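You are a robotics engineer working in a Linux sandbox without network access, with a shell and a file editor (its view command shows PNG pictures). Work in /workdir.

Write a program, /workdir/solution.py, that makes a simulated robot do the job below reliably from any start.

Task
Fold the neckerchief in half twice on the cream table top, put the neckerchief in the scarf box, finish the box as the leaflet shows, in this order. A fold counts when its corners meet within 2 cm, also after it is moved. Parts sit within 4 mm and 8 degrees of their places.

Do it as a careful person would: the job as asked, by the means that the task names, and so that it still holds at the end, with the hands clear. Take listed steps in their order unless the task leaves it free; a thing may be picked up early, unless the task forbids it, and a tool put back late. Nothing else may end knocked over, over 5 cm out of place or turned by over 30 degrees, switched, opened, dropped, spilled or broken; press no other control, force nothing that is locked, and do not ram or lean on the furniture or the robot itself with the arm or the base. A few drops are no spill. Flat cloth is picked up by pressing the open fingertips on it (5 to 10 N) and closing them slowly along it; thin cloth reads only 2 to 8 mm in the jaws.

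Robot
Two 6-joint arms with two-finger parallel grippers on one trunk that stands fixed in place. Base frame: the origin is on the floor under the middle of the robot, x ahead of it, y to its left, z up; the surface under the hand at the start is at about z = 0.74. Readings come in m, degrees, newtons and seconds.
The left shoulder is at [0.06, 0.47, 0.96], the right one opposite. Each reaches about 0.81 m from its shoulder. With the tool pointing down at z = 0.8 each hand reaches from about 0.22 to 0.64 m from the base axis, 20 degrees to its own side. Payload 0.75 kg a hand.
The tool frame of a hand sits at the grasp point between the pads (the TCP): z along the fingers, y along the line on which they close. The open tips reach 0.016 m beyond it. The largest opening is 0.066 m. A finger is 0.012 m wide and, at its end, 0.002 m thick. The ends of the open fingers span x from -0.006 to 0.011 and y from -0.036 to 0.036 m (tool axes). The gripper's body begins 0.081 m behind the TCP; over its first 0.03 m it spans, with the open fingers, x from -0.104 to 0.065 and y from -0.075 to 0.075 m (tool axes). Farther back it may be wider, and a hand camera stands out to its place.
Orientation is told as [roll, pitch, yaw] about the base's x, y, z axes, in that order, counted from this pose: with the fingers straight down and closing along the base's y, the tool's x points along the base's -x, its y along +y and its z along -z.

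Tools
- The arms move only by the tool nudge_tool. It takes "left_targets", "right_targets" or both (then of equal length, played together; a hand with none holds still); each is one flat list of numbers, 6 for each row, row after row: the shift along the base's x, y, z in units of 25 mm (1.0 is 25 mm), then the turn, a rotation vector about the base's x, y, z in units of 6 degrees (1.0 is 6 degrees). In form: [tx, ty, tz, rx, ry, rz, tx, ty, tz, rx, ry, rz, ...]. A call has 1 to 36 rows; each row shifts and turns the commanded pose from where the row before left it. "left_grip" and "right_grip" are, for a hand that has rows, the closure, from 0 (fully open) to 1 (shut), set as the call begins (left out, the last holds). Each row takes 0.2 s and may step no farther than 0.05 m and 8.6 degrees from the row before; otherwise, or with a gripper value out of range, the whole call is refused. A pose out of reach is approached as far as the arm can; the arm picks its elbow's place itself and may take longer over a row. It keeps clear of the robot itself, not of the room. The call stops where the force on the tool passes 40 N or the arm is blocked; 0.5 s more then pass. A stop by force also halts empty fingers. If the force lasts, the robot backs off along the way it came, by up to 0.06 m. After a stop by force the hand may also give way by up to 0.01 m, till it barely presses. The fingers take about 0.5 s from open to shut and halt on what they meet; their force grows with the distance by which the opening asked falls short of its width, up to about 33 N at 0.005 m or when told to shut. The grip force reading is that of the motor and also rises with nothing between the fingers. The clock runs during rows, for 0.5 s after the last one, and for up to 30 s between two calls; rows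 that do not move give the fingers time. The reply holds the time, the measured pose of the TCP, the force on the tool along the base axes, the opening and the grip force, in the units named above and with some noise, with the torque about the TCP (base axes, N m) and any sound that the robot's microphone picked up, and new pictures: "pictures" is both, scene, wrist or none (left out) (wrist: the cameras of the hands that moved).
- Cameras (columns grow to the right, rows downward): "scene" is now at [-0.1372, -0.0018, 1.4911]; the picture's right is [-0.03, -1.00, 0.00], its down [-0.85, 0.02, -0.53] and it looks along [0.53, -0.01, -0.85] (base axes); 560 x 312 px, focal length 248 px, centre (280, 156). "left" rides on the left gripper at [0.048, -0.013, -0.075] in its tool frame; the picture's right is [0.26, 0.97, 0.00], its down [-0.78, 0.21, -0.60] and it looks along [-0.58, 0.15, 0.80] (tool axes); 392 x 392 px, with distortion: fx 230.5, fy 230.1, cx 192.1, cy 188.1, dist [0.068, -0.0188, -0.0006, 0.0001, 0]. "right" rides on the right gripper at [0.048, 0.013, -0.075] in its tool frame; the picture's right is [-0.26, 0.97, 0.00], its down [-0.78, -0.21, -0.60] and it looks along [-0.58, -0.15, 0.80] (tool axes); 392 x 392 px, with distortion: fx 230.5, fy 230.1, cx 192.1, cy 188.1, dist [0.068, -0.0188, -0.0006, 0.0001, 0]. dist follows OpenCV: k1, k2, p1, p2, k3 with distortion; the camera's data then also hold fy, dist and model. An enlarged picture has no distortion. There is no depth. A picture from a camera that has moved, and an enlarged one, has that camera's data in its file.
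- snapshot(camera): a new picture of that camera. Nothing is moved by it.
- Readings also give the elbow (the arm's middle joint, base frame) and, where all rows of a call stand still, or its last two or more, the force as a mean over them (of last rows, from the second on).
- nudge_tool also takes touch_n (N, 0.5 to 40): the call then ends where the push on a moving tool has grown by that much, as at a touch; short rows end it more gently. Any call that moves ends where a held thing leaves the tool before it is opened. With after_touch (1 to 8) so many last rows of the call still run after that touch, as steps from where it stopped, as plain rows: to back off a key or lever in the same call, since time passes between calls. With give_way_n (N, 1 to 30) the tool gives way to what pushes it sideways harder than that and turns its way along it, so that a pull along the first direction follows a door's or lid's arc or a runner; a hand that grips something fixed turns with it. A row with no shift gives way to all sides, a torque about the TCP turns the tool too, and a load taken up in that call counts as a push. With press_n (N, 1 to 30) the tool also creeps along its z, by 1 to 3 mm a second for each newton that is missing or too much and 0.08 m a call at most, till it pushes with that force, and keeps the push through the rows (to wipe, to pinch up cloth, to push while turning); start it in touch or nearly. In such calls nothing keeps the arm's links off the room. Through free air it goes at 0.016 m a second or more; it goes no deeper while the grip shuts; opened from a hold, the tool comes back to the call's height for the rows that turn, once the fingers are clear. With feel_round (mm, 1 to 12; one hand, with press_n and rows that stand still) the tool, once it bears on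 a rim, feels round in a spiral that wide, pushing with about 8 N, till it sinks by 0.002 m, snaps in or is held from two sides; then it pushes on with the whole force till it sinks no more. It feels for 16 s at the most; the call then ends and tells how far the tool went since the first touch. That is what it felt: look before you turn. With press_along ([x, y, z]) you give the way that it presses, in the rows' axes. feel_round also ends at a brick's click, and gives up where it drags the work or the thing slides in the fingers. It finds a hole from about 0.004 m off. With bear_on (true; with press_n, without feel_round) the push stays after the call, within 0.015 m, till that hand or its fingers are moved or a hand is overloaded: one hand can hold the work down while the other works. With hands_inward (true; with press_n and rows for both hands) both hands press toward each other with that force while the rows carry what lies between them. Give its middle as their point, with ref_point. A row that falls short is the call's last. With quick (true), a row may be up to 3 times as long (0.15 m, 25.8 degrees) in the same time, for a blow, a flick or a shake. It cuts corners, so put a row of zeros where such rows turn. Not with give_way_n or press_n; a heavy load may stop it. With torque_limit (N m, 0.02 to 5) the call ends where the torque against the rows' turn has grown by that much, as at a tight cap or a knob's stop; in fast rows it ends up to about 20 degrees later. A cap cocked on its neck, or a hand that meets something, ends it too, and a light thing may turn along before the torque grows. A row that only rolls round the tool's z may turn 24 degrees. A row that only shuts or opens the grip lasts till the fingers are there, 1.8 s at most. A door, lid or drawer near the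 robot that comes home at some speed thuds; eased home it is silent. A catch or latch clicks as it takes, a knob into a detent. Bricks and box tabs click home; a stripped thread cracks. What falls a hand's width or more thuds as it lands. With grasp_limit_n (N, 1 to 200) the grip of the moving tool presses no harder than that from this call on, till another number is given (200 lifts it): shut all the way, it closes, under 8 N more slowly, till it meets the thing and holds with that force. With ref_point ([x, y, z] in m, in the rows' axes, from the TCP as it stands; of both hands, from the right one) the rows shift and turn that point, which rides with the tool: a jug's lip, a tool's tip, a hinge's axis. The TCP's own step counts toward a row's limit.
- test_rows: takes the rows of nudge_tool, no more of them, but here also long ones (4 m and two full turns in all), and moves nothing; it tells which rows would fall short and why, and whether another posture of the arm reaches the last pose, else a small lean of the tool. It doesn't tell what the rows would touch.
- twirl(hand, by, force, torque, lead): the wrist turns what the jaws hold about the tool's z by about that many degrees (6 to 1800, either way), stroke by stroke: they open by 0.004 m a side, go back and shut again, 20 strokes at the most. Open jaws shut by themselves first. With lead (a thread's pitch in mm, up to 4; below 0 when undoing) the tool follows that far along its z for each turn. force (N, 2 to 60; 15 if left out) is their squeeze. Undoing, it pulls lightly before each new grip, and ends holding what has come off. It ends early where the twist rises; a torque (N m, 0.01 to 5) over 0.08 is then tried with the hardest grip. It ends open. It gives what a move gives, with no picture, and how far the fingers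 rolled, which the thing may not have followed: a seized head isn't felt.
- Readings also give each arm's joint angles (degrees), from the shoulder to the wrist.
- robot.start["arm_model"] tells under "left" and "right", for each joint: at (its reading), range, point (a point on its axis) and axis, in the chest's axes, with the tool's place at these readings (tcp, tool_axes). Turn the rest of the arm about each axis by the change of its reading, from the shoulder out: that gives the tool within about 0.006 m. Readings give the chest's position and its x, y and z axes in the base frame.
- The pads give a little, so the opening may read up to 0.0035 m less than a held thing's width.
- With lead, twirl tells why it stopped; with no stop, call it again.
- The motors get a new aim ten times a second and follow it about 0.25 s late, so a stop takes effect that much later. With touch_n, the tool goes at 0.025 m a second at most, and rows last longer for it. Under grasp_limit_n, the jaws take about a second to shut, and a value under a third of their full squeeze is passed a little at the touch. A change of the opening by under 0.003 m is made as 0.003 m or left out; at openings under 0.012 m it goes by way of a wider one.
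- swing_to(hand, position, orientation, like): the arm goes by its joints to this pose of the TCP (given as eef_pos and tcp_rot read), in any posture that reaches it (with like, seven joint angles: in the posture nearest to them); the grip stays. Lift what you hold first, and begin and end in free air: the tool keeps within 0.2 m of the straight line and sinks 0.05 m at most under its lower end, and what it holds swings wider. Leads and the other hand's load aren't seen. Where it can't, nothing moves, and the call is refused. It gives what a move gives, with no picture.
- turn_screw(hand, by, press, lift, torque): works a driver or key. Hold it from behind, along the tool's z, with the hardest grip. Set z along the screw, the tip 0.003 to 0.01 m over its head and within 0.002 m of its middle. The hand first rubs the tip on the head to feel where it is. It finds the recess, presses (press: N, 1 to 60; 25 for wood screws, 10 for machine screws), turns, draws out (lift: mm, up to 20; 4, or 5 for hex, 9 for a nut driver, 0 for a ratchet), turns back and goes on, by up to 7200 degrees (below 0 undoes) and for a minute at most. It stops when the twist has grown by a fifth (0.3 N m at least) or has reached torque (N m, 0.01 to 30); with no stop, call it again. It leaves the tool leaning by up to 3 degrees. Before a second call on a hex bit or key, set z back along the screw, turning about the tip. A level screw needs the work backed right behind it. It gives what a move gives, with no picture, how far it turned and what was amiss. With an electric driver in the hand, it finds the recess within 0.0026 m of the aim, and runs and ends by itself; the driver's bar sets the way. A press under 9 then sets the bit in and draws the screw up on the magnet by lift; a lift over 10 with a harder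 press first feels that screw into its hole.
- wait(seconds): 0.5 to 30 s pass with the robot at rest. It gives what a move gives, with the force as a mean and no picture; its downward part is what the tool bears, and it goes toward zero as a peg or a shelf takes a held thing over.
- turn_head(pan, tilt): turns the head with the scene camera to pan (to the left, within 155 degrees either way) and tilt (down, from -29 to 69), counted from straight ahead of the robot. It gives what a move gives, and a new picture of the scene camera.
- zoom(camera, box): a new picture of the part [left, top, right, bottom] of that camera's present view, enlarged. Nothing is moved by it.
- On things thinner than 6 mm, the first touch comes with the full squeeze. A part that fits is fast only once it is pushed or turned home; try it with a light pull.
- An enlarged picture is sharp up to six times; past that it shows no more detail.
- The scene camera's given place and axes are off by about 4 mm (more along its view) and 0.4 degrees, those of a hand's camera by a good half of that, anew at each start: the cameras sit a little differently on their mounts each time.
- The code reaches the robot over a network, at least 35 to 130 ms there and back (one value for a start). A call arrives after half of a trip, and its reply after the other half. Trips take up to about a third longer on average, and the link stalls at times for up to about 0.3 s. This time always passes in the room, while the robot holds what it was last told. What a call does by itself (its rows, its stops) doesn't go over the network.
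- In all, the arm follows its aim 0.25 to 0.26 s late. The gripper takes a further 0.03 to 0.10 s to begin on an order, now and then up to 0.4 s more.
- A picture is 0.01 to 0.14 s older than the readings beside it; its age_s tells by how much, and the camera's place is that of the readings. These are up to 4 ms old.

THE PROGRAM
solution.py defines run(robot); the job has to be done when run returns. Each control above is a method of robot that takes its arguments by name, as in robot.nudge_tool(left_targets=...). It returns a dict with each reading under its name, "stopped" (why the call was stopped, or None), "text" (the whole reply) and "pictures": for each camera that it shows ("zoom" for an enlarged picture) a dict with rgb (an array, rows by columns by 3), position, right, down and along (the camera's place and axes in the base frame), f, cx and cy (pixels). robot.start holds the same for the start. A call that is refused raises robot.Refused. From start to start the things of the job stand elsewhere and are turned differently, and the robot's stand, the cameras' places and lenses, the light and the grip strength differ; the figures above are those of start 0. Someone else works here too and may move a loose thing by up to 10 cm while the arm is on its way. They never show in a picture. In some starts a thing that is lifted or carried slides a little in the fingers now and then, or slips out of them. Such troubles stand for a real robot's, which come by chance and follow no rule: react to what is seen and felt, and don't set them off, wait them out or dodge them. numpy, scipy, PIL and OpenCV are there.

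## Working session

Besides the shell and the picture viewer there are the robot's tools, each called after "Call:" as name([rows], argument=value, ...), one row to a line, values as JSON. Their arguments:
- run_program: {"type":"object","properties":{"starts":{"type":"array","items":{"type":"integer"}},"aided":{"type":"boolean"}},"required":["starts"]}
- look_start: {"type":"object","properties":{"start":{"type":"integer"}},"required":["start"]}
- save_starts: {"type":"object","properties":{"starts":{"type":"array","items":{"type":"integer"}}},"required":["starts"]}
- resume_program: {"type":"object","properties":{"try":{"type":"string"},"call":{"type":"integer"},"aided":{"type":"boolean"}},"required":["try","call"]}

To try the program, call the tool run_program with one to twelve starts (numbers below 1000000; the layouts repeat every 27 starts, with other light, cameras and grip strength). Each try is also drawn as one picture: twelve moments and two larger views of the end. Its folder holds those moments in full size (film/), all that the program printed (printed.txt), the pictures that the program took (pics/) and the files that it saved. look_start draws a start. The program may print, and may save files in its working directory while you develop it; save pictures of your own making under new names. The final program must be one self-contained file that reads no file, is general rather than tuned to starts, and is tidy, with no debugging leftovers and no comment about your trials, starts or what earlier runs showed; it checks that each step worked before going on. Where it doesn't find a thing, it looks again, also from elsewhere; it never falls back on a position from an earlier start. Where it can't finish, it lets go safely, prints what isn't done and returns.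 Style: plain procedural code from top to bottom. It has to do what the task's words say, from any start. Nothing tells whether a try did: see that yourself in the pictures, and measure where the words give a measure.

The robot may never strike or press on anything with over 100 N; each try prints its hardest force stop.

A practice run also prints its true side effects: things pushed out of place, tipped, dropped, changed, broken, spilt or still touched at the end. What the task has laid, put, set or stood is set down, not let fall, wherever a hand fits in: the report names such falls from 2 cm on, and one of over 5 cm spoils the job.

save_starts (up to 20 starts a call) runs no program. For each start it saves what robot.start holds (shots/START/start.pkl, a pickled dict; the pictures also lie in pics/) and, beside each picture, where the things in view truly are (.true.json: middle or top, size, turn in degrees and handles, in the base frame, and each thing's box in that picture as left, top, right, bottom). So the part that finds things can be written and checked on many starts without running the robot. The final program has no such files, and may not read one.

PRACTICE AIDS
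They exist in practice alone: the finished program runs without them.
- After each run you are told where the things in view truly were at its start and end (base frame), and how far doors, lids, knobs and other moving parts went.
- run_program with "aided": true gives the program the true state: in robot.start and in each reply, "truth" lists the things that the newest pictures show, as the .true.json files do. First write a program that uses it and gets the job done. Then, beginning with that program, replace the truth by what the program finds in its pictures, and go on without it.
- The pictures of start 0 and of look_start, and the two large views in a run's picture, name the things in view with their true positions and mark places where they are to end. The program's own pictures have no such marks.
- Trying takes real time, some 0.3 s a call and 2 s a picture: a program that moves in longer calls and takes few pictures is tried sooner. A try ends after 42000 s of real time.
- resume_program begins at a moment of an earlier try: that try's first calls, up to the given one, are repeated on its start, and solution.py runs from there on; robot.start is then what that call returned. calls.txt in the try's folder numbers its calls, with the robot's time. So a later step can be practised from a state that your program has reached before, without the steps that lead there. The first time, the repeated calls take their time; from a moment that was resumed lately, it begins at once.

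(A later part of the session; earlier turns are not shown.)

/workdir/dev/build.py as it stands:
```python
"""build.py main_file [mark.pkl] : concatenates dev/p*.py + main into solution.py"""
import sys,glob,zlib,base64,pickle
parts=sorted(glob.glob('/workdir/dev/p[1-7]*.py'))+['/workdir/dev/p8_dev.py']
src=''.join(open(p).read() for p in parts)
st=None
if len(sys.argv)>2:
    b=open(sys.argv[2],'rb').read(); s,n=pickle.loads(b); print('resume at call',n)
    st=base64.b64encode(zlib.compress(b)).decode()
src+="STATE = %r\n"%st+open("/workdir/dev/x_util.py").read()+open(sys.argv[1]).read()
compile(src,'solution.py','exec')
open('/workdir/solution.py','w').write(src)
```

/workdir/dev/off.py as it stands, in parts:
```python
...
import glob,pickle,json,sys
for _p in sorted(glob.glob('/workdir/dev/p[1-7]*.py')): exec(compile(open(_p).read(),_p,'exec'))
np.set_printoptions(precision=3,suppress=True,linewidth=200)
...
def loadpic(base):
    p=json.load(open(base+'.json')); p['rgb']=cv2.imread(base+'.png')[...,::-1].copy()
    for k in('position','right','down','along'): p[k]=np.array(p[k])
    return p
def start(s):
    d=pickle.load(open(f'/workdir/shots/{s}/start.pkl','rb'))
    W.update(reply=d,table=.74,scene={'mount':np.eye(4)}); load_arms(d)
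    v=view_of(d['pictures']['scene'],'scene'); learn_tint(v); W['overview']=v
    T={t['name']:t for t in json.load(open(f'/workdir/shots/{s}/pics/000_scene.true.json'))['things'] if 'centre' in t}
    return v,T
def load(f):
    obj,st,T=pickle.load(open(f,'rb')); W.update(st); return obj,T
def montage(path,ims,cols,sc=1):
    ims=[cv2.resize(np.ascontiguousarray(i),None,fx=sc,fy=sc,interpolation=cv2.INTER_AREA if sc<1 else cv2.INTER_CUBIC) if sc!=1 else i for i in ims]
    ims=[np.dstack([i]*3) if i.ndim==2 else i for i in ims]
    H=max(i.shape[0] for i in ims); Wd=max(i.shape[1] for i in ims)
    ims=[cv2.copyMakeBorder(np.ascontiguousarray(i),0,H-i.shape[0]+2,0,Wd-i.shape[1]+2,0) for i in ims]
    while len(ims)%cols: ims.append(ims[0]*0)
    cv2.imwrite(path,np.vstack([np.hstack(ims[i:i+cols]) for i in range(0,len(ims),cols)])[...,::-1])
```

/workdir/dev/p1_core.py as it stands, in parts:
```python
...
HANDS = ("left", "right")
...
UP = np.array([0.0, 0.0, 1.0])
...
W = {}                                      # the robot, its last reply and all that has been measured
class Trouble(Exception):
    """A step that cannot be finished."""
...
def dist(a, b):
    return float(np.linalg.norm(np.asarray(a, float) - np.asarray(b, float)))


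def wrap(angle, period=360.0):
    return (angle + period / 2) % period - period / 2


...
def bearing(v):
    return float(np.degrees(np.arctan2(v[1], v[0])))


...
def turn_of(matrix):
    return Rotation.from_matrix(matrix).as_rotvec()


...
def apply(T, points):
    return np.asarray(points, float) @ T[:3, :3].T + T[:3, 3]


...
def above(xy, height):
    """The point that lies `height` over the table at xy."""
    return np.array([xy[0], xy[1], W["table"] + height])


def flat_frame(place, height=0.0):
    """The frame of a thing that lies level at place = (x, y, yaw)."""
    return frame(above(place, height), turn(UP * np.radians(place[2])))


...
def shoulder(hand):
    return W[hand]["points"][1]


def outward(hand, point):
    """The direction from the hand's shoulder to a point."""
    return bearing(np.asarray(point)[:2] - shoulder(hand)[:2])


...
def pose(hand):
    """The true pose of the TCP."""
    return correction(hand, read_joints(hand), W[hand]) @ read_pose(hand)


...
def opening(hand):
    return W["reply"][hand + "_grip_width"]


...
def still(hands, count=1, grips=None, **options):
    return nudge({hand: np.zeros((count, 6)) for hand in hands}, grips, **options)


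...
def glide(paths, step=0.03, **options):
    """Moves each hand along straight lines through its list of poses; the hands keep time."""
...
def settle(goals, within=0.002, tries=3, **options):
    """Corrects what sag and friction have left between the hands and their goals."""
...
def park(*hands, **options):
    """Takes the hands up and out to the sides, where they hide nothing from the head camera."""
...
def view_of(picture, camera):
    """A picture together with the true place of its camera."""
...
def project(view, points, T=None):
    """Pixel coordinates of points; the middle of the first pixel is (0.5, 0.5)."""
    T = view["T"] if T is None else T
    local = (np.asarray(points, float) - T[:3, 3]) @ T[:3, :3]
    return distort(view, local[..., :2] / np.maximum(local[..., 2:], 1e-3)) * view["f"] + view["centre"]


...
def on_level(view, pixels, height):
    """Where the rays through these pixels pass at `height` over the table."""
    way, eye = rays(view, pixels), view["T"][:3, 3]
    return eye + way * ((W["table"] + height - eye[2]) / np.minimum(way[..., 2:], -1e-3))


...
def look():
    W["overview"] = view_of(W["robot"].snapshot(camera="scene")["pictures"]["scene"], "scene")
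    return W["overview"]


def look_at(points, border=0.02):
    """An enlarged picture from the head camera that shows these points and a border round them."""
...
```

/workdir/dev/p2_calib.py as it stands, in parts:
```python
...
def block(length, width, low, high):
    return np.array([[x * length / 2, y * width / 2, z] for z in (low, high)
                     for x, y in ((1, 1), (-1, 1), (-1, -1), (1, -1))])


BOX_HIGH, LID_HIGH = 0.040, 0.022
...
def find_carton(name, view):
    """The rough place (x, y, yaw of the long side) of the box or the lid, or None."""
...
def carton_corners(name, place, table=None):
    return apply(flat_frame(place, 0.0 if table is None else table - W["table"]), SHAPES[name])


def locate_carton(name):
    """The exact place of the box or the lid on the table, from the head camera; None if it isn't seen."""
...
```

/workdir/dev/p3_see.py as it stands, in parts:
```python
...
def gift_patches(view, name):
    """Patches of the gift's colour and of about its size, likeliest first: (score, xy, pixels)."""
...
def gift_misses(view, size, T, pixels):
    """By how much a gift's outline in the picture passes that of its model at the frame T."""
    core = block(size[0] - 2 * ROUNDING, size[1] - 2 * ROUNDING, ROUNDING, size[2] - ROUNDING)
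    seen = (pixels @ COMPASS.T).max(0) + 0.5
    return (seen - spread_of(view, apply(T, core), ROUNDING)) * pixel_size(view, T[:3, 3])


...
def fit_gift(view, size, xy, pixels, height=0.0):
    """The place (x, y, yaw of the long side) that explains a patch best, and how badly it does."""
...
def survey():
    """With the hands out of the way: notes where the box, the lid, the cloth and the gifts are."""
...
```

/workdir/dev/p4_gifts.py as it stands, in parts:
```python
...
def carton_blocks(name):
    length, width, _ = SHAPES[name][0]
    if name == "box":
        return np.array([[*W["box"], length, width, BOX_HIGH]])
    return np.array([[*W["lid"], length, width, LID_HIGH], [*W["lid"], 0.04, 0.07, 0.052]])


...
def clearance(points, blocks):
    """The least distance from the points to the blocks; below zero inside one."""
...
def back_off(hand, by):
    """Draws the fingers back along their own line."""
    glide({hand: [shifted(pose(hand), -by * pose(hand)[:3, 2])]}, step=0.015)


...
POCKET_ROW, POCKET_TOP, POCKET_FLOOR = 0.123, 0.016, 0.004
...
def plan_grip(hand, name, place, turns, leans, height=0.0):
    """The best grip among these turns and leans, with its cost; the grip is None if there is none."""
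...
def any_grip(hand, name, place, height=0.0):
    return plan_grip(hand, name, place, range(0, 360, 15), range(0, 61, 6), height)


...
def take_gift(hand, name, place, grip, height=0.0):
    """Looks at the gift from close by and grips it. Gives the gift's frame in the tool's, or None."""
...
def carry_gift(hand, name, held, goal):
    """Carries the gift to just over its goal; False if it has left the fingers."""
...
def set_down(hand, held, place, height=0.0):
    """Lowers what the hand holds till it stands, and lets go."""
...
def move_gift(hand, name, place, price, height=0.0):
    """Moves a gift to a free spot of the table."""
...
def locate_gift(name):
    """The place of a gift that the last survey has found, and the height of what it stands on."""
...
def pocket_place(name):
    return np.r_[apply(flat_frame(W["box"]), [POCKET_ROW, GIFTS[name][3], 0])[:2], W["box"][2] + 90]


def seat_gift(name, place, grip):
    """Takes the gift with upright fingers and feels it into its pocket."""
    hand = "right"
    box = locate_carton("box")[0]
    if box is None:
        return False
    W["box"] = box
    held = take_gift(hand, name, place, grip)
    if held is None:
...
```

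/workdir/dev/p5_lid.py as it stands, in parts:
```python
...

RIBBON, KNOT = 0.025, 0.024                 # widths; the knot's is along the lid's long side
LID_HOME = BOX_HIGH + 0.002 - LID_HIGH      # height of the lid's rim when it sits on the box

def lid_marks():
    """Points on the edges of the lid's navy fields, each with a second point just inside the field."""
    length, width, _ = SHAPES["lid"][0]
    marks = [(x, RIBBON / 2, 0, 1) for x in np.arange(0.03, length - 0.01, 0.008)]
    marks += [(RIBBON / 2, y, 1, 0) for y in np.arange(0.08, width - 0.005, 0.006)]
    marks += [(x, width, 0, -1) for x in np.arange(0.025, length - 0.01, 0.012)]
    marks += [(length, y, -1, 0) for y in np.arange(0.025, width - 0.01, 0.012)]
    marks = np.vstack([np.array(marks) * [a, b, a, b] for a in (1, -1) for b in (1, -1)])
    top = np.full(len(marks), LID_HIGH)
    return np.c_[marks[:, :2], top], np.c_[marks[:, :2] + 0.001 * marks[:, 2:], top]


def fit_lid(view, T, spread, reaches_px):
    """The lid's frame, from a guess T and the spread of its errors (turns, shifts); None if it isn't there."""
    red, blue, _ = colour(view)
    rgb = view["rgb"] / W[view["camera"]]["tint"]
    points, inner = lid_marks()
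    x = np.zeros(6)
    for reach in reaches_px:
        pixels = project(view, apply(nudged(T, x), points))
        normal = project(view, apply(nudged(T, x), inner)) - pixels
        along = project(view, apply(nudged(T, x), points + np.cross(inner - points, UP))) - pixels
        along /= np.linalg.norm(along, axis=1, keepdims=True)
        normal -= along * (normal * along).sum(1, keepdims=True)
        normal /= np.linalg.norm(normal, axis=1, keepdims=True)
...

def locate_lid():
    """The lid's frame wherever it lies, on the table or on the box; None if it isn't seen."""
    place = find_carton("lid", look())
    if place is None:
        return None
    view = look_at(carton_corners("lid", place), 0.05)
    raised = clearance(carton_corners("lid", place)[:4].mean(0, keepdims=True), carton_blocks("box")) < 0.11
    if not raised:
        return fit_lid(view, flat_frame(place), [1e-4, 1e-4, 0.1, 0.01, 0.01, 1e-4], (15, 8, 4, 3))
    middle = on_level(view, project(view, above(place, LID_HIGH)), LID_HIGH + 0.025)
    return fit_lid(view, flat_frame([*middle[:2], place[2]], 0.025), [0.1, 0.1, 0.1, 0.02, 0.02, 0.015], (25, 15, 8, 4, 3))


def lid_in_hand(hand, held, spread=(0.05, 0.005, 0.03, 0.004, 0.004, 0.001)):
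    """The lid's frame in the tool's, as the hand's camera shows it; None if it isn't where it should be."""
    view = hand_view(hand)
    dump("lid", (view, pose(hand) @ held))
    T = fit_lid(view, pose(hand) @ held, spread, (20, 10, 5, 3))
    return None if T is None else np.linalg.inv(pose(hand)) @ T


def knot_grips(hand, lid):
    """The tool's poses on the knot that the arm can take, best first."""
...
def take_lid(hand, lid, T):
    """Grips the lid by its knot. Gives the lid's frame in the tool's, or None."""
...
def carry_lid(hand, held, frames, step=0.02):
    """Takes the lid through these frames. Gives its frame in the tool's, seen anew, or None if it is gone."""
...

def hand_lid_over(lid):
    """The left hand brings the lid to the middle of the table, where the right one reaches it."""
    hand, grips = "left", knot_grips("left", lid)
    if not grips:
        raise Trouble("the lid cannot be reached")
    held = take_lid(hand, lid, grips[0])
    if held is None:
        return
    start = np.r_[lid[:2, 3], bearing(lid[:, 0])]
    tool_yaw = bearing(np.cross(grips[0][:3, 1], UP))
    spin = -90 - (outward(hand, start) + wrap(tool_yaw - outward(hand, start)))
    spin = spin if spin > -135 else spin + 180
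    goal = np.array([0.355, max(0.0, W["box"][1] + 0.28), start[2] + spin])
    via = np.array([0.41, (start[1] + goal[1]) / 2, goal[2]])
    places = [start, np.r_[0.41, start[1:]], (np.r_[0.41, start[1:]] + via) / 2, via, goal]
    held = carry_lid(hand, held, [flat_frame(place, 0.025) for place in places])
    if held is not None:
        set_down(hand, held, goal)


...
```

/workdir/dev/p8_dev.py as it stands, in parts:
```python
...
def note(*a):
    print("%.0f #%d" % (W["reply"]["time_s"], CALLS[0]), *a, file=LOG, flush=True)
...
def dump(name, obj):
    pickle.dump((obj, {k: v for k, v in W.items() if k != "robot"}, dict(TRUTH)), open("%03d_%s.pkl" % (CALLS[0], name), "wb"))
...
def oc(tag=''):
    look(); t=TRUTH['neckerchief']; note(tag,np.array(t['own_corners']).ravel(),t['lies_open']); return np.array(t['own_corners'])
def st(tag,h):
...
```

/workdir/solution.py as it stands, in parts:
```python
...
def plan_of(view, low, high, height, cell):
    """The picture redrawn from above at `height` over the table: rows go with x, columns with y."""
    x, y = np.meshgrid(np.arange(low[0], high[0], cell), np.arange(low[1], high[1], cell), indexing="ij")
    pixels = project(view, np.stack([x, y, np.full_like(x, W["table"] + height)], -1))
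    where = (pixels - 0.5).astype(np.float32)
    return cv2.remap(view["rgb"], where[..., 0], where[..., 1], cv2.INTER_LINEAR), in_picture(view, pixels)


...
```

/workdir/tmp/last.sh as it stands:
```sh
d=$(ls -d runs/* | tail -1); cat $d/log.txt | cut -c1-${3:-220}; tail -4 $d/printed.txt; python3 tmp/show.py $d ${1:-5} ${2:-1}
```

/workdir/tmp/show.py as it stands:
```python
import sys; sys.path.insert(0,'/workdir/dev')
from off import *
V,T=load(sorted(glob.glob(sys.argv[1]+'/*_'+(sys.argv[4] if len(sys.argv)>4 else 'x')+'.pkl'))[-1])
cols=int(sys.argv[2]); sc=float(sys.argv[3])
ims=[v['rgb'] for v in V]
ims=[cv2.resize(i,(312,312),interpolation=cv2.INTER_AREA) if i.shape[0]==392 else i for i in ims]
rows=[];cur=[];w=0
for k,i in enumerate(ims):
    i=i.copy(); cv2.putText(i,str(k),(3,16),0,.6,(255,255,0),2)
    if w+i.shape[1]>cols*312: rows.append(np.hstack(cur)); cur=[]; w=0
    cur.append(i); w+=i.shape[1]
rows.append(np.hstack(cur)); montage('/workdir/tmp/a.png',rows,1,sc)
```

```bash
cd /workdir; sh tmp/last.sh 4 1
```

```text
599 #338  [ 0.427  0.051  0.741  0.36  -0.06   0.741  0.418 -0.197  0.741  0.545 -0.014  0.743] 0.24
610 #342 press dt 2.2 z 0.7456 tilt -0.1 -16.0 fz 9.3 w 0.0454 F 0.1
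612 #343 level dt 3.6 z 0.7456 tilt -0.1 -16.2 fz 10.2 w 0.0454 F 0.0
617 #344 shut dt 4.9 z 0.7453 tilt -0.3 -17.0 fz 11.0 w 0.0084 F 8.6
618 #345 up [ 0.423 -0.013  0.79 ] [-0.9, 0.5, 0.2] 0.0076 7.5
630 #348 MARK away 348
636 #355 fit_lid scene 129 0.23 [0.   0.   0.33] [ 4.455 -7.27  -0.014]
636 #355 lid off [ 45.618 822.809 -20.014] [-0.    0.   84.33]
640 #357 fit_lid left 78 0.24 [ 0.075  0.06  -0.026] [-0.441  0.345 -0.035]
648 #363 knot 0.0266 21.3
655 #364 fit_lid left 40 0.19 [-0.188  0.207 -0.089] [1.618 0.49  1.343]
659 #368 set down [ 1.448 -2.866  1.432]
669 #377 fit_lid scene 148 0.21 [ 0.    -0.     2.941] [-2.625 -2.258  0.015]
669 #377 lid off [-13.703 364.099 -19.985] [ 0.    -0.    -3.059]
678 #381 fit_lid right 78 0.37 [-0.468  0.023  0.178] [-4.207 -0.02   3.002]
684 #386 knot 0.0266 21.1
690 #387 fit_lid right 42 0.28 [-0.366 -0.045  0.1  ] [ 0.223 -1.005  2.635]
695 #392 over [-1.765 -0.26  46.449] [-0.101  0.37  -0.198] [1.2, 0.3, -3.0] 0.0266
698 #393 pressed [ 1.52   0.823 32.255] [ 0.173 -0.237  0.056] [1.0, -0.1, 3.4] 0.0266
716 #394 felt [-0.537  5.59  20.248] [ 0.04  -0.128 -0.078] [-3.5, -4.1, 9.0] 0.0266
717 #395 home [-0.318  5.76  20.046] [ 0.038 -0.129 -0.079] [-3.3, -4.7, 11.5] 0.0266
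724 #404 fit_lid scene 161 1.09 [2.294 0.558 2.091] [-18.658  13.302  30.251]
724 #409 fit_lid scene 161 1.31 [1.955 0.93  1.882] [-20.593  14.579  32.881]
724 #414 fit_lid scene 156 1.12 [1.218 1.316 1.627] [-17.439  12.471  29.296]
724 #419 fit_lid scene 157 0.83 [1.818 0.568 1.979] [-12.727   9.331  22.925]
724 #424 fit_lid scene 151 0.51 [-0.198  0.789  1.829] [ 4.247 -1.509  2.711]
724 #424 lid off [-6.516 11.935  7.711] [-0.18   0.794 -0.789]
733 #425 fit_lid right 82 0.31 [-0.374  0.011  0.476] [ 3.501 -4.409 -4.572]
739 #429 knot 0.0266 21.1
741 #430 fit_lid right 43 0.27 [ 0.255 -0.07   0.035] [-0.005 -0.472  1.112]
746 #435 over [ 1.481  0.148 48.221] [-0.154 -0.163 -0.256] [0.1, 0.6, -1.6] 0.0266
749 #436 pressed [ 3.744  0.905 43.2  ] [-0.052 -0.562 -0.266] [0.5, -1.0, 6.8] 0.0266
766 #437 felt [ 0.942  8.774 39.971] [-0.062 -0.431 -0.879] [-3.5, -3.0, 7.2] 0.0266
767 #438 home [ 1.287  8.861 39.763] [-0.059 -0.53  -0.778] [-6.0, -2.9, 14.2] 0.0266
773 #446 fit_lid scene 128 0.11 [4.542 3.921 1.873] [ 6.613 -1.166 10.378]
773 #446 lid off [ 5.299  6.9   15.378] [ 4.63   3.816 -0.742]
778 #447 fit_lid right 72 0.43 [-0.152  0.03   0.022] [-5.52   3.626  4.47 ]
783 #450 knot 0.0266 21.4
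784 #451 fit_lid right 42 0.27 [-0.122 -0.007  0.366] [ 0.042 -0.611  3.755]
787 #453 over [-0.138 -0.694 47.561] [-0.144 -0.1    0.162] [1.6, 0.4, 2.2] 0.0266
789 #454 pressed [ 0.591 -0.458 44.047] [-0.048 -0.203  0.153] [0.1, 1.9, 5.7] 0.0266
789 #455 !! nudge_tool stopped in row 5 (right hand): it sank and bears again, or is held from two sides; the commanded pose is now the measured one []
807 #455 felt [-4.62  -6.853 33.058] [ 0.2  -0.09 -1.99] [1.1, 0.1, -0.8] 0.0266
808 #456 home [-2.101 -6.267 29.246] [ 0.398 -0.491 -1.999] [-0.2, -0.1, 12.8] 0.0266
816 #462 EXC Traceback (most recent call last):
  File "solution.py", line 1327, in run
    try: f(V)
         ~^^^
  File "solution.py", line 1368, in run
    try: close_box()
         ~~~~~~~~~^^
  File "solution.py", line 1244, in close_box
    raise Trouble("the lid is not on the box")
<run_path>.Trouble: the lid is not on the box
```

View /workdir/tmp/a.png

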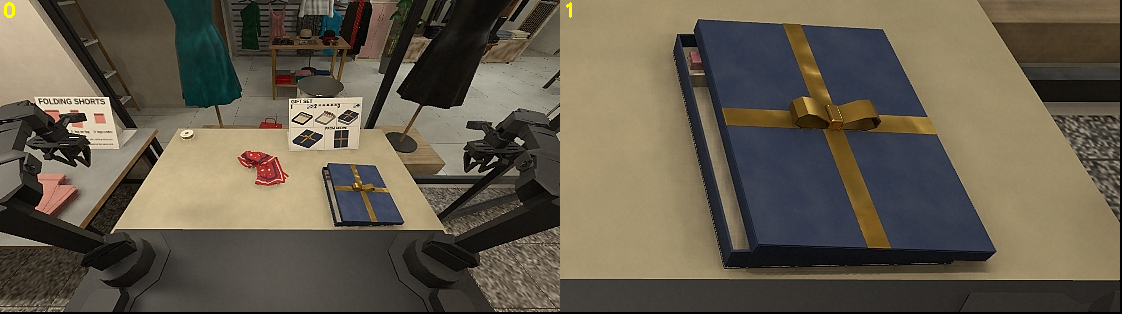

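```bash
cd /workdir; python3 - <<'E'
s=open('dev/p5_lid.py').read()
s=s.replace('''def lid_marks():
    """Points on the edges of the lid's navy fields, each with a second point just inside the field."""''','''def lid_marks(eye):
    """Points on the edges of the lid's navy fields that show well from `eye`, and points just inside these."""''')
s=s.replace('''    top = np.full(len(marks), LID_HIGH)
''','''    outer = (abs(marks[:, :2]) == [length, width]).any(1)
    marks = marks[~outer | (((eye[:2] - marks[:, :2]) * marks[:, 2:]).sum(1) > 0)]
    top = np.full(len(marks), LID_HIGH)
''')
s=s.replace("points, inner = lid_marks()","points, inner = lid_marks(apply(np.linalg.inv(T), view[\"T\"][:3, 3]))")
open('dev/p5_lid.py','w').write(s)
E
ls runs/043_start3/pics | tail -32 | tr '\n' ' '; grep -n zoom runs/043_start3/calls.txt | tail -22 | tr '\n' ' '
```

```text
468_scene.json 468_scene.png 469_zoom.json 469_zoom.png 470_zoom.json 470_zoom.png 471_scene.json 471_scene.png 472_zoom.json 472_zoom.png 473_right.json 473_right.png 478_right.json 478_right.png 491_scene.json 491_scene.png 492_zoom.json 492_zoom.png 493_zoom.json 493_zoom.png 494_scene.json 494_scene.png 495_zoom.json 495_zoom.png 496_right.json 496_right.png 500_right.json 500_right.png 511_scene.json 511_scene.png 512_zoom.json 512_zoom.png 375:375 669.7 s zoom 377:377 670.1 s zoom 379:379 670.5 s zoom 401:401 724.7 s zoom 402:402 724.9 s zoom 404:404 725.2 s zoom 406:406 725.8 s zoom 407:407 725.9 s zoom 409:409 726.3 s zoom 411:411 726.9 s zoom 412:412 727.0 s zoom 414:414 727.4 s zoom 416:416 728.0 s zoom 417:417 728.1 s zoom 419:419 728.5 s zoom 421:421 729.1 s zoom 422:422 729.2 s zoom 424:424 729.6 s zoom 443:443 774.0 s zoom 444:444 774.1 s zoom 446:446 774.5 s zoom 462:462 815.8 s zoom 
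```

```bash
cd /workdir; ls runs/043_start3/pics | grep zoom.png | tr '\n' ' '; cat > tmp/l2.py <<'E'
import sys; sys.path.insert(0,'/workdir/dev')
from off import *
v,T=load(glob.glob('runs/043_start3/*_on.pkl')[0])
fs=sorted(glob.glob('runs/043_start3/pics/*_scene.png'))
ims=[]
for f in fs:
    n=int(f.split('/')[-1][:3])
    if n in (448,471,494) or True:
        z=f.replace('%03d_scene'%n,'%03d_zoom'%(n+1))
        import os
        if not os.path.exists(z) or os.path.exists(f.replace('%03d_scene'%n,'%03d_zoom'%(n+2))): continue
        W['overview']=view_of(loadpic(f[:-4]),'scene'); view=view_of(loadpic(z[:-4]),'scene')
        place=find_carton('lid',W['overview'])
        if place is None or dist(place[:2],W['box'][:2])>.1: continue
        print(n,place)
        middle = on_level(view, project(view, above(place, LID_HIGH)), LID_HIGH + 0.02)
        A=fit_lid(view, flat_frame([*middle[:2], place[2]], LID_HOME), [1e-4,1e-4, 0.1, 0.02, 0.02, 1e-4], (20, 10, 5, 3))
        B=fit_lid(view, flat_frame([*middle[:2], place[2]], LID_HOME), [.1,.1, 0.1, 0.02, 0.02, .015], (20, 10, 5, 3))
        for F in (A,B):
            if F is not None: print('   ',F[:3,3]-[0,0,W['table']],np.degrees(F[2,:2]))
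E
python3 tmp/l2.py
```

```text
380_zoom.png 382_zoom.png 383_zoom.png 399_zoom.png 400_zoom.png 402_zoom.png 421_zoom.png 422_zoom.png 424_zoom.png 426_zoom.png 449_zoom.png 450_zoom.png 452_zoom.png 454_zoom.png 455_zoom.png 457_zoom.png 459_zoom.png 460_zoom.png 462_zoom.png 464_zoom.png 465_zoom.png 467_zoom.png 469_zoom.png 470_zoom.png 472_zoom.png 492_zoom.png 493_zoom.png 495_zoom.png 512_zoom.png 451 [ 0.405 -0.375  0.   ]
fit_lid scene 129 0.22 [0.    0.    2.103] [ 6.54  -3.443 -0.012]
fit_lid scene 129 0.05 [-0.051  0.115  2.045] [ 8.529 -4.837 -2.593]
    [ 0.397 -0.368  0.02 ] [-0.  0.]
    [ 0.399 -0.37   0.017] [-0.116 -0.048]
456 [ 0.405 -0.375  0.   ]
fit_lid scene 129 0.22 [0.    0.    2.102] [ 6.542 -3.458 -0.011]
fit_lid scene 129 0.04 [-0.058  0.102  2.045] [ 8.626 -4.911 -2.72 ]
    [ 0.397 -0.368  0.02 ] [-0.  0.]
    [ 0.399 -0.37   0.017] [-0.103 -0.056]
461 [ 0.405 -0.375  0.   ]
fit_lid scene 129 0.22 [0.    0.    2.103] [ 6.543 -3.445 -0.011]
fit_lid scene 129 0.07 [-0.052  0.103  2.049] [ 8.593 -4.89  -2.695]
    [ 0.397 -0.368  0.02 ] [-0.  0.]
    [ 0.399 -0.37   0.017] [-0.103 -0.05 ]
466 [ 0.405 -0.375  0.   ]
fit_lid scene 129 0.22 [0.    0.    2.104] [ 6.533 -3.455 -0.011]
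fit_lid scene 129 0.05 [-0.057  0.096  2.049] [ 8.623 -4.915 -2.739]
    [ 0.397 -0.368  0.02 ] [-0.  0.]
    [ 0.399 -0.37   0.017] [-0.097 -0.055]
471 [ 0.405 -0.375  0.   ]
fit_lid scene 129 0.22 [0.    0.    2.101] [ 6.533 -3.459 -0.011]
fit_lid scene 129 0.06 [-0.049  0.109  2.044] [ 8.503 -4.83  -2.571]
    [ 0.397 -0.368  0.02 ] [-0.  0.]
    [ 0.399 -0.37   0.017] [-0.109 -0.047]
494 [ 0.415 -0.38   0.   ]
fit_lid scene 102 0.43 [0.001 0.    4.225] [ 5.159 -8.764 -0.016]
fit_lid scene 128 0.04 [4.553 3.884 1.888] [ 3.214  1.208 15.16 ]
    [ 0.406 -0.379  0.02 ] [-0.     0.001]
    [ 0.404 -0.369  0.035] [-3.802  4.608]
511 [ 0.405 -0.39   0.   ]
fit_lid scene 114 1.39 [0.001 0.    0.23 ] [11.6   -6.769 -0.008]
fit_lid scene 128 0.18 [5.042 0.151 0.893] [ 4.693 -2.116  5.728]
    [ 0.396 -0.382  0.026] [-0.112  5.036]
```

```bash
cd /workdir; cat > tmp/l3.py <<'E'
import sys; sys.path.insert(0,'/workdir/dev')
from off import *
V,T=load('runs/038_start3/334_x.pkl'); v=V[0]
print(W['box']); t=T['scarf box']; print(t['centre'],t.get('turn'),t.keys())
W['box']=np.array([.396,-.377,2.0])
im=cv2.resize(v['rgb'],None,fx=2,fy=2,interpolation=cv2.INTER_CUBIC)
for name in GIFTS:
    size=GIFTS[name][0]; pl=pocket_place(name)
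    P=gift_patches(v,name); print(name,[(round(p[0],2),p[1]) for p in P], pl)
    if P:
        s=(size[0],size[1],size[2]-.010)
        print('  ',fit_gift(v,s,pl[:2],P[0][2],.014)[0]-pl, (gift_misses(v,s,flat_frame(pl,.014),P[0][2])*1000)[::3].round(1))
    for p in project(v,apply(flat_frame(pl),block(*size[:2],.016,size[2]+.004))): cv2.circle(im,tuple((p*2).astype(int)),2,(255,0,0),-1)
montage('tmp/a.png',[im],1)
E
python3 tmp/l3.py
```

```text
[ 0.397 -0.379  2.061]
[0.396, -0.377, 0.76] None dict_keys(['name', 'centre', 'size', 'yaw', 'tilt', 'foot_top_z'])
scent bottle [(np.float64(0.43), array([ 0.524, -0.283]))] [ 0.516 -0.282 92.   ]
   [0.003 0.003 0.975] [-3.3 -4.5 -3.8 -0.7  1.5  3.2  2.   4.7  4.1  3.3  0.4 -1.8]
cedar block [(np.float64(0.4), array([ 0.527, -0.33 ]))] [ 0.517 -0.33  92.   ]
   [0.001 0.004 1.816] [-4.1 -3.5 -2.7 -1.   1.4  3.3  4.5  4.9  3.6  1.6 -0.9 -2.6]
ring case [(np.float64(0.36), array([ 0.53 , -0.375]))] [ 0.519 -0.374 92.   ]
   [  0.002   0.003 -88.944] [-3.6 -4.1 -3.4 -1.2  1.1  3.4  3.6  4.6  4.   2.9  0.4 -2.2]
guest soap [(np.float64(0.39), array([ 0.531, -0.423]))] [ 0.521 -0.422 92.   ]
   [0.003 0.003 1.514] [-4.1 -4.7 -4.2 -1.5  0.6  2.8  4.4  4.7  3.8  2.8 -0.  -1.9]
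lip balm [(np.float64(0.79), array([ 0.533, -0.47 ]))] [ 0.522 -0.467 92.   ]
   [0.003 0.003 0.974] [-3.6 -3.4 -3.2 -1.8  0.5  3.   4.2  5.1  4.1  3.4  0.2 -1.2]
```

View /workdir/tmp/a.png

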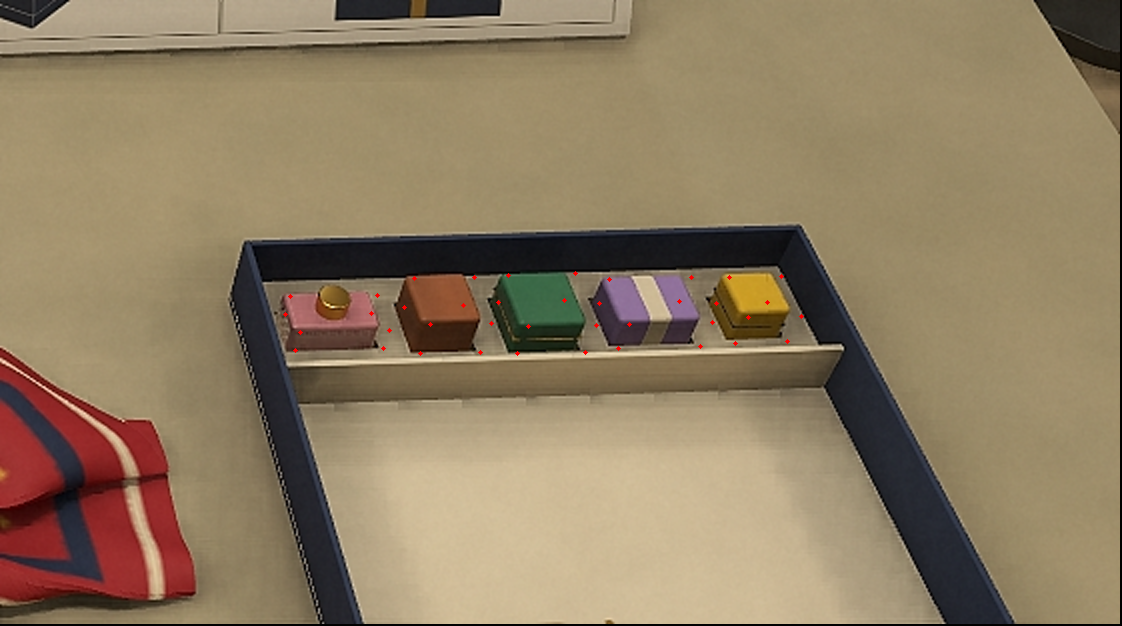

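```bash
cd /workdir; python3 - <<'E'
s=open('dev/p4_gifts.py').read()
old=s[s.index('def seat_gift('):]
new='''def push_home(hand, held, goal, rim, home):
    """Sets what the hand holds over its seat, whose rim and floor are at these heights, and pushes it in."""
    def height():
        return (pose(hand) @ held)[2, 3] - W["table"]

    def off(tag):  # DEV
        T = np.linalg.inv(flat_frame(goal)) @ pose(hand) @ held  # DEV
        note(tag, T[:3, 3] * 1000, np.degrees(turn_of(T[:3, :3])), W["reply"][hand + "_ft_force"], opening(hand))  # DEV
    for room, within in ((0.011, 0.0015), (0.004, 0.0008)):
        over = flat_frame(goal, rim + room) @ np.linalg.inv(held)
        glide({hand: [over]}, step=0.008, rest=1)
        settle({hand: over}, within, 3)
    off("over")
    still([hand], 8, press_n=8)
    off("pressed")
    if abs(height() - rim) < 0.003:
        still([hand], 5, press_n=8, feel_round=4)
        off("felt")
    for force in (10, 14, 18):
        if home + 0.0025 < height() < rim - 0.003:
            still([hand], 8, press_n=force)
            off("more")
    return height() < home + 0.004


def seat_gift(name, place, grip):
    """Takes the gift with upright fingers and pushes it into its pocket; puts it back if it won't go in."""
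    hand = "right"
    held = take_gift(hand, name, place, grip)
    goal = np.r_[pocket_place(name)[:2], W["box"][2] + (90 if name == "scent bottle" else 0) - grip[0]]
    if held is None or not carry_gift(hand, name, held, goal):
        return
    if push_home(hand, held, goal, POCKET_TOP, POCKET_FLOOR):
        still([hand], 3, {hand: opening(hand) + 0.008})
        back_off(hand, 0.06)
    elif carry_gift(hand, name, held, place):
        set_down(hand, held, place)


def is_seated(name):
    """Whether the head camera shows the gift down in its pocket."""
    length, width, high = GIFTS[name][0]
    pocket, sunk = pocket_place(name), POCKET_TOP - 0.002
    view = look_at([above(pocket, 0.025)], 0.04)
    for _, xy, pixels in gift_patches(view, name)[:2]:
        place, miss = fit_gift(view, (length, width, high + POCKET_FLOOR - sunk), xy, pixels, sunk)
        note("seated?", name, place - pocket, miss)
        if dist(place[:2], pocket[:2]) < 0.004 and miss < 1.3:
            return True
    return False


def pack_gift(name):
    size = GIFTS[name][0]
    for attempt in range(12):
        survey()
        box = locate_carton("box")[0]
        if box is None:
            continue
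        W["box"] = box
        if is_seated(name):
            return
        place, height = locate_gift(name)
        if place is None:
            continue
        turns = (0, 90, 180, 270) if size[0] == size[1] else (0, 180) if name == "scent bottle" else (90, 270)
        grip, cost = plan_grip("right", name, place, turns, [0])
        note("pack", name, place, grip, cost)
        if cost < 2.0 and height == 0:
            seat_gift(name, place, grip)
        elif any_grip("right", name, place, height)[1] < 3.0:
            move_gift("right", name, place, lambda xy: 5 * dist(xy, (0.42, W["box"][1] + 0.22)), height)
        else:
            move_gift("left", name, place, lambda xy: 15 * dist(xy, (0.33, -0.02)), height)
    raise Trouble(f"the {name} is not in its pocket")
'''
open('dev/p4_gifts.py','w').write(s.replace(old,new))
s=open('dev/p5_lid.py').read()
old=s[s.index('def locate_lid('):s.index('def lid_in_hand(')]
new='''def over_box(xy):
    return clearance([above(xy, 0.0)], carton_blocks("box")) < 0.11


def locate_lid():
    """The lid's frame wherever it lies, on the table or on the box; None if it isn't seen."""
    place = find_carton("lid", look())
    if place is None:
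        return None
    view = look_at(carton_corners("lid", place), 0.05)
    if not over_box(place):
        return fit_lid(view, flat_frame(place), [1e-4, 1e-4, 0.1, 0.01, 0.01, 1e-4], (15, 8, 4, 3))
    middle = on_level(view, project(view, above(place, LID_HIGH)), LID_HIGH + LID_HOME)
    return fit_lid(view, flat_frame([*middle[:2], place[2]], LID_HOME), [0.1, 0.1, 0.1, 0.02, 0.02, 0.015], (20, 10, 5, 3))


'''
s=s.replace(old,new)
old=s[s.index('def hand_lid_over('):]
new='''def lid_to_middle(hand, held):
    """Lays the lid, lengthwise like the box, on the middle of the table, where both hands reach it."""
    lid = pose(hand) @ held
    start = np.r_[lid[:2, 3], bearing(lid[:, 0])]
    goal = np.array([0.355, max(0.0, W["box"][1] + 0.29), 0.0])
    yaw = outward(hand, start) + wrap(bearing(np.cross(pose(hand)[:3, 1], UP)) - outward(hand, start))
    goal[2] = start[2] + (wrap(-start[2], 180) if hand == "right" else -90 - yaw if yaw < 45 else 90 - yaw)
    if hand == "right":
        frames = [flat_frame(place, max(lid[2, 3] - W["table"], BOX_HIGH) + 0.018) for place in (start, goal)]
    else:                                   # it turns where it is clear of the robot
        first, last = np.r_[0.41, start[1:]], np.array([0.41, (start[1] + goal[1]) / 2, goal[2]])
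        frames = [flat_frame(place, 0.025) for place in (start, first, (first + last) / 2, last, goal)]
    held = carry_lid(hand, held, frames)
    if held is not None:
        set_down(hand, held, goal)


def put_lid_on(held):
    hand = "right"
    lid = pose(hand) @ held
    start = np.r_[lid[:2, 3], bearing(lid[:, 0])]
    goal = np.r_[W["box"][:2], start[2] + wrap(W["box"][2] - start[2], 180)]
    held = carry_lid(hand, held, [flat_frame(start, BOX_HIGH + 0.022), flat_frame(goal, BOX_HIGH + 0.018)])
    if held is None:
        return
    if push_home(hand, held, goal, BOX_HIGH, LID_HOME):
        still([hand], 3, {hand: 0.045})
        back_off(hand, 0.06)
    else:
        lid_to_middle(hand, held)


def close_box():
    for attempt in range(10):
        survey()
        lid = locate_lid()
        if lid is None:
            continue
        place = lid[:2, 3]
        note("lid", lid[:3, 3], np.degrees(lid[2, :2]))
        if over_box(place) and abs(lid[2, 3] - W["table"] - LID_HOME) < 0.007 and lid[2, 2] > np.cos(np.radians(1.6)):
            return
        hand = "right" if dist(place, shoulder("right")[:2]) < 0.62 and knot_grips("right", lid) else "left"
        if not knot_grips(hand, lid):
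            raise Trouble("the lid cannot be reached")
        box = locate_carton("box")[0] if hand == "right" and not over_box(place) else None
        held = take_lid(hand, lid, knot_grips(hand, lid)[0])
        if held is not None and box is not None:
            W["box"] = box
            put_lid_on(held)
        elif held is not None:
            lid_to_middle(hand, held)
    raise Trouble("the lid is not on the box")
'''
s=s.replace(old,new).replace("RIBBON, KNOT = 0.025, 0.024 ","RIBBON, KNOT = 0.025, 0.027 ")
open('dev/p5_lid.py','w').write(s)
E
cat > dev/m_x.py <<'E'
@guarded
def run(V):
    park(*HANDS); look(); W['box']=locate_carton('box')[0]
    for n in GIFTS: is_seated(n)
    try: close_box()
    finally: park(*HANDS); V.append(look()); V.append(look_at(carton_corners('box',W['box']),.05)); dump('on',V[-1])
E
python3 dev/build.py dev/m_x.py runs/043_start3/mark_away.pkl
```

```text
resume at call 348
```

Call:
resume_program(try="043_start3", call=348, aided=true)

```text
start 3: the program ran to its end; ended at 717 s after 70 calls; force stops 0; side effects: none; picture: runs/044_start3/film.png
truly, at the start (base frame, m): neckerchief middle [0.424, -0.053, 0.758], its own corners [[0.427, 0.051, 0.741], [0.36, -0.06, 0.741], [0.418, -0.197, 0.741], [0.545, -0.014, 0.743]], 24% lying open; cream table top top [0.56, 0.0, 0.74], turned -90.0 degrees; scarf box top [0.359, -0.385, 0.744], turned -90.0 degrees; scarf box lid middle [0.39, 0.458, 0.766], turned -3.0 degrees; scent bottle middle [0.447, 0.209, 0.756], turned -179.0 degrees; cedar block middle [0.602, 0.135, 0.755], turned 47.0 degrees; ring case middle [0.545, 0.248, 0.755], turned -84.0 degrees; guest soap middle [0.658, -0.32, 0.754], turned 150.0 degrees; lip balm middle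 [0.594, -0.331, 0.754], turned -82.0 degrees; scarf box middle [0.39, -0.385, 0.76], turned -90.0 degrees
truly, at the end (base frame, m): neckerchief middle [0.564, 0.062, 0.754], its own corners [[0.6, 0.057, 0.768], [0.48, -0.06, 0.742], [0.551, -0.057, 0.741], [0.545, 0.145, 0.742]], 24% lying open; cream table top top [0.56, 0.0, 0.74], turned -90.0 degrees; scarf box top [0.366, -0.379, 0.744], turned -88.0 degrees; scarf box lid middle [0.397, -0.378, 0.786], turned -88.0 degrees; cedar block middle [0.518, -0.329, 0.759], turned 3.0 degrees; ring case middle [0.518, -0.372, 0.759], turned -178.0 degrees; scarf box middle [0.396, -0.377, 0.76], turned -88.0 degrees
```

```bash
cd /workdir; sh tmp/last.sh 4 1
```

```text
636 #354 seated? scent bottle [ 0.001  0.001 -0.213] 0.6820683518176743
636 #355 seated? cedar block [-0.001  0.001  1.565] 0.47628976428319286
636 #356 seated? ring case [ -0.      0.    -89.929] 0.5938942722644273
636 #357 seated? guest soap [-0.     0.     0.278] 0.3764430071996437
636 #358 seated? lip balm [ -0.001  -0.    -89.273] 0.5264338209907232
636 #363 fit_lid scene 129 0.23 [0.    0.    0.328] [ 4.457 -7.254 -0.013]
636 #363 lid [0.392 0.459 0.74 ] [-0.  0.]
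642 #365 fit_lid left 79 0.23 [ 0.086  0.074 -0.033] [-0.46   0.443 -0.107]
646 #368 knot 0.0266 20.9
653 #369 fit_lid left 41 0.19 [-0.295 -0.198  0.04 ] [2.098 1.397 1.414]
657 #373 set down [ 2.945 -2.839  2.29 ]
668 #382 fit_lid scene 150 0.23 [-0.    -0.    -2.635] [-5.623  2.942  0.021]
668 #382 lid [ 0.359 -0.002  0.74 ] [ 0. -0.]
677 #386 fit_lid right 75 0.43 [-0.22   0.023  0.211] [-4.046  0.478  2.585]
686 #394 knot 0.0266 21.2
691 #395 fit_lid right 44 0.34 [-0.792 -0.05   0.096] [ 0.179 -1.658  1.618]
699 #403 over [ 0.712 -0.39  43.453] [-0.015 -0.333  0.054] [2.2, -0.6, 1.8] 0.0266
702 #404 pressed [ 0.709 -0.735 22.979] [-0.079 -0.444 -0.11 ] [-4.2, -1.5, 14.7] 0.0266
704 #405 more [ 0.639 -0.749 23.078] [-0.081 -0.345 -0.108] [-4.1, -1.1, 11.3] 0.0266
706 #406 more [ 0.73  -0.714 22.979] [-0.077 -0.344 -0.107] [-6.1, -1.8, 15.3] 0.0266
708 #407 more [ 0.933 -0.755 22.774] [-0.081 -0.345 -0.108] [-5.9, -1.4, 17.0] 0.0266
715 #416 fit_lid scene 129 0.10 [-0.071  0.079  2.208] [ 7.136 -8.06  -2.802]
715 #416 lid [ 0.403 -0.378  0.757] [-0.08  -0.069]
```

```bash
cd /workdir; python3 - <<'E'
s=open('dev/p4_gifts.py').read()
old=s[s.index("    for force in (10, 14, 18):"):s.index("def seat_gift(")]
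new='''    for force in (11, 14, 17):
        before = height()
        if home + 0.0015 < before < rim - 0.003:
            still([hand], 8, press_n=force)
            off("more")
        if before - height() < 0.0007 and before < home + 0.004:
            break
    return height() < home + 0.006


'''
open('dev/p4_gifts.py','w').write(s.replace(old,new))
E
cat > tmp/c1.py <<'E'
import sys; sys.path.insert(0,'/workdir/dev')
from off import *
V,T=load(sorted(glob.glob('runs/022_start1/*_x.pkl'))[-1])
print([(v.get('camera'),v['rgb'].shape) for v in V])
ims=[]
for r in ('021','022'):
    V,T=load(sorted(glob.glob(f'runs/{r}_start1/*_x.pkl'))[-1])
    v=[v for v in V if v.get('camera')=='scene'][-1]
    rgb,seen=plan_of(v,(.2,-.27),(.72,.27),.002,.001); ims.append(rgb[::-1,::-1])
for s in (3,8,12,15,21,25):
    V,T=load(sorted(glob.glob(f'runs/037_start{s}/*_x.pkl'))[-1]) if False else (None,None)
montage('tmp/a.png',ims,2)
E
python3 tmp/c1.py; cat runs/021_start1/solution.py | sed -n '/^STATE/,$p' | cut -c1-220 | tail -32
```

```text
[('scene', (312, 560, 3)), (None, (312, 312, 3)), (None, (312, 312, 3)), (None, (312, 312, 3)), (None, (312, 312, 3)), ('scene', (312, 560, 3)), ('scene', (312, 560, 3)), ('scene', (312, 560, 3)), ('scene', (312, 560, 3))]
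def zone(V, c=(.42, 0), b=.25): V.append(look_at([above(c, 0)], b))
def brief(tag,h,t0):
    r=W['reply']
    note(tag,'dt %.1f'%(r['time_s']-t0),'z %.4f'%tips(h)[2],'tilt %.1f %.1f'%tuple(np.degrees(pose(h)[2,[1,0]])),'fz',r[h+'_ft_force'][2],'w',r[h+'_grip_width'],'F',r[h+'_gripper_force'])
def crop(v): return {'rgb':cv2.resize(v['rgb'][10:290,56:336],(312,312))}
def guarded(f):
    def run(robot):
        V=[]; begin(robot)
        try: f(V)
        except Exception as e:
            import traceback; note('EXC',traceback.format_exc()[-400:])
        dump('x',V)
    return run
def bar(path, half, yaws, step=.02, **kw):
    """path: (x,y,h,phi): phi = direction square to the bar"""
    carry({h: [(*(np.array(p[:2]) + SIDE[h]*half*heading(p[3]+90)), p[2], p[3]+yaws[h]) for p in path] for h in HANDS}, step=step, **kw)
def edge_pinch(h, p, along, across, V, a=.031, b=.015, flip=0, **kw):
    xy = p[:2]+OFF+along*a+across*b
    return pinch({h: (xy, near_yaw(h, xy, bearing(across)+flip, 360))}, V, **kw)
@guarded
def run(V):
    c=oc(); V.append(look_at([above([.45,0],0)],.08))
    e=unit(c[3,:2]-c[0,:2]); n=np.array([-e[1],e[0]])
    ok=edge_pinch('left',c[0],e,n,V,up=.03); c=oc()
    ok&=edge_pinch('right',c[3],-e,n,V,up=.03); oc()
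    if not ok: return
    Y={'left':0,'right':0}
    bar([(.36,0,.15,0),(.45,0,.42,0)],.145,Y,rest=5); oc('hang'); V.append(look_at([[.45,-.25,1.2],[.45,.25,1.2],[.45,0,.75]]))
    st('l','left'); st('r','right'); mark('hang3')
    bar([(.58,0,.40,0),(.56,0,.36,0),(.26,0,.07,0),(.235,0,.02,0)],.145,Y,rest=3); oc('laid'); zone(V)
    release(HANDS); park(*HANDS); c=oc('flat'); zone(V); note([dist(c[i],c[i-1]) for i in range(4)])
    mark('flat')
```

View /workdir/tmp/a.png

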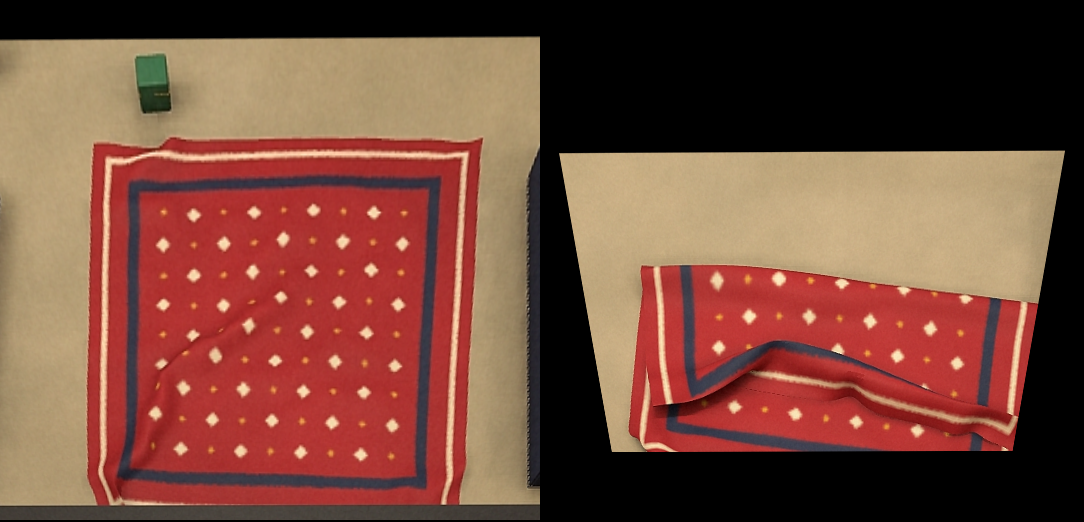

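```bash
cd /workdir; cat > tmp/c1.py <<'E'
import sys; sys.path.insert(0,'/workdir/dev')
from off import *
ims=[]
for s in range(27):
    v,T=start(s); t=T['neckerchief']; c=np.array(t['centre'][:2])
    lo=c-.17; rgb,seen=plan_of(v,lo,lo+.3399,.005,.0017); rgb=rgb.copy()
    for p in t['own_corners']:
        q=((np.array(p[:2])-lo)/.0017).astype(int); cv2.circle(rgb,(int(q[1]),int(q[0])),4,(0,255,0) if p[2]<.7425 else (0,200,255),1)
    im=rgb[::-1,::-1].copy(); cv2.putText(im,'%d %.2f %.2f'%(s,*c),(2,12),0,.45,(0,0,0),1); ims.append(im)
montage('tmp/a.png',ims,7)
print(T['neckerchief'])
E
python3 tmp/c1.py
```

```text
{'name': 'neckerchief', 'centre': [0.507, -0.019, 0.758], 'corners': [[0.588, -0.091, 0.759], [0.535, 0.067, 0.741], [0.443, 0.072, 0.741], [0.448, -0.158, 0.756]], 'top_z': 0.804, 'own_corners': [[0.535, 0.067, 0.741], [0.444, -0.016, 0.741], [0.469, -0.161, 0.741], [0.589, -0.022, 0.741]], 'lies_open': 0.19, 'box': [252, 82, 315, 114]}
```

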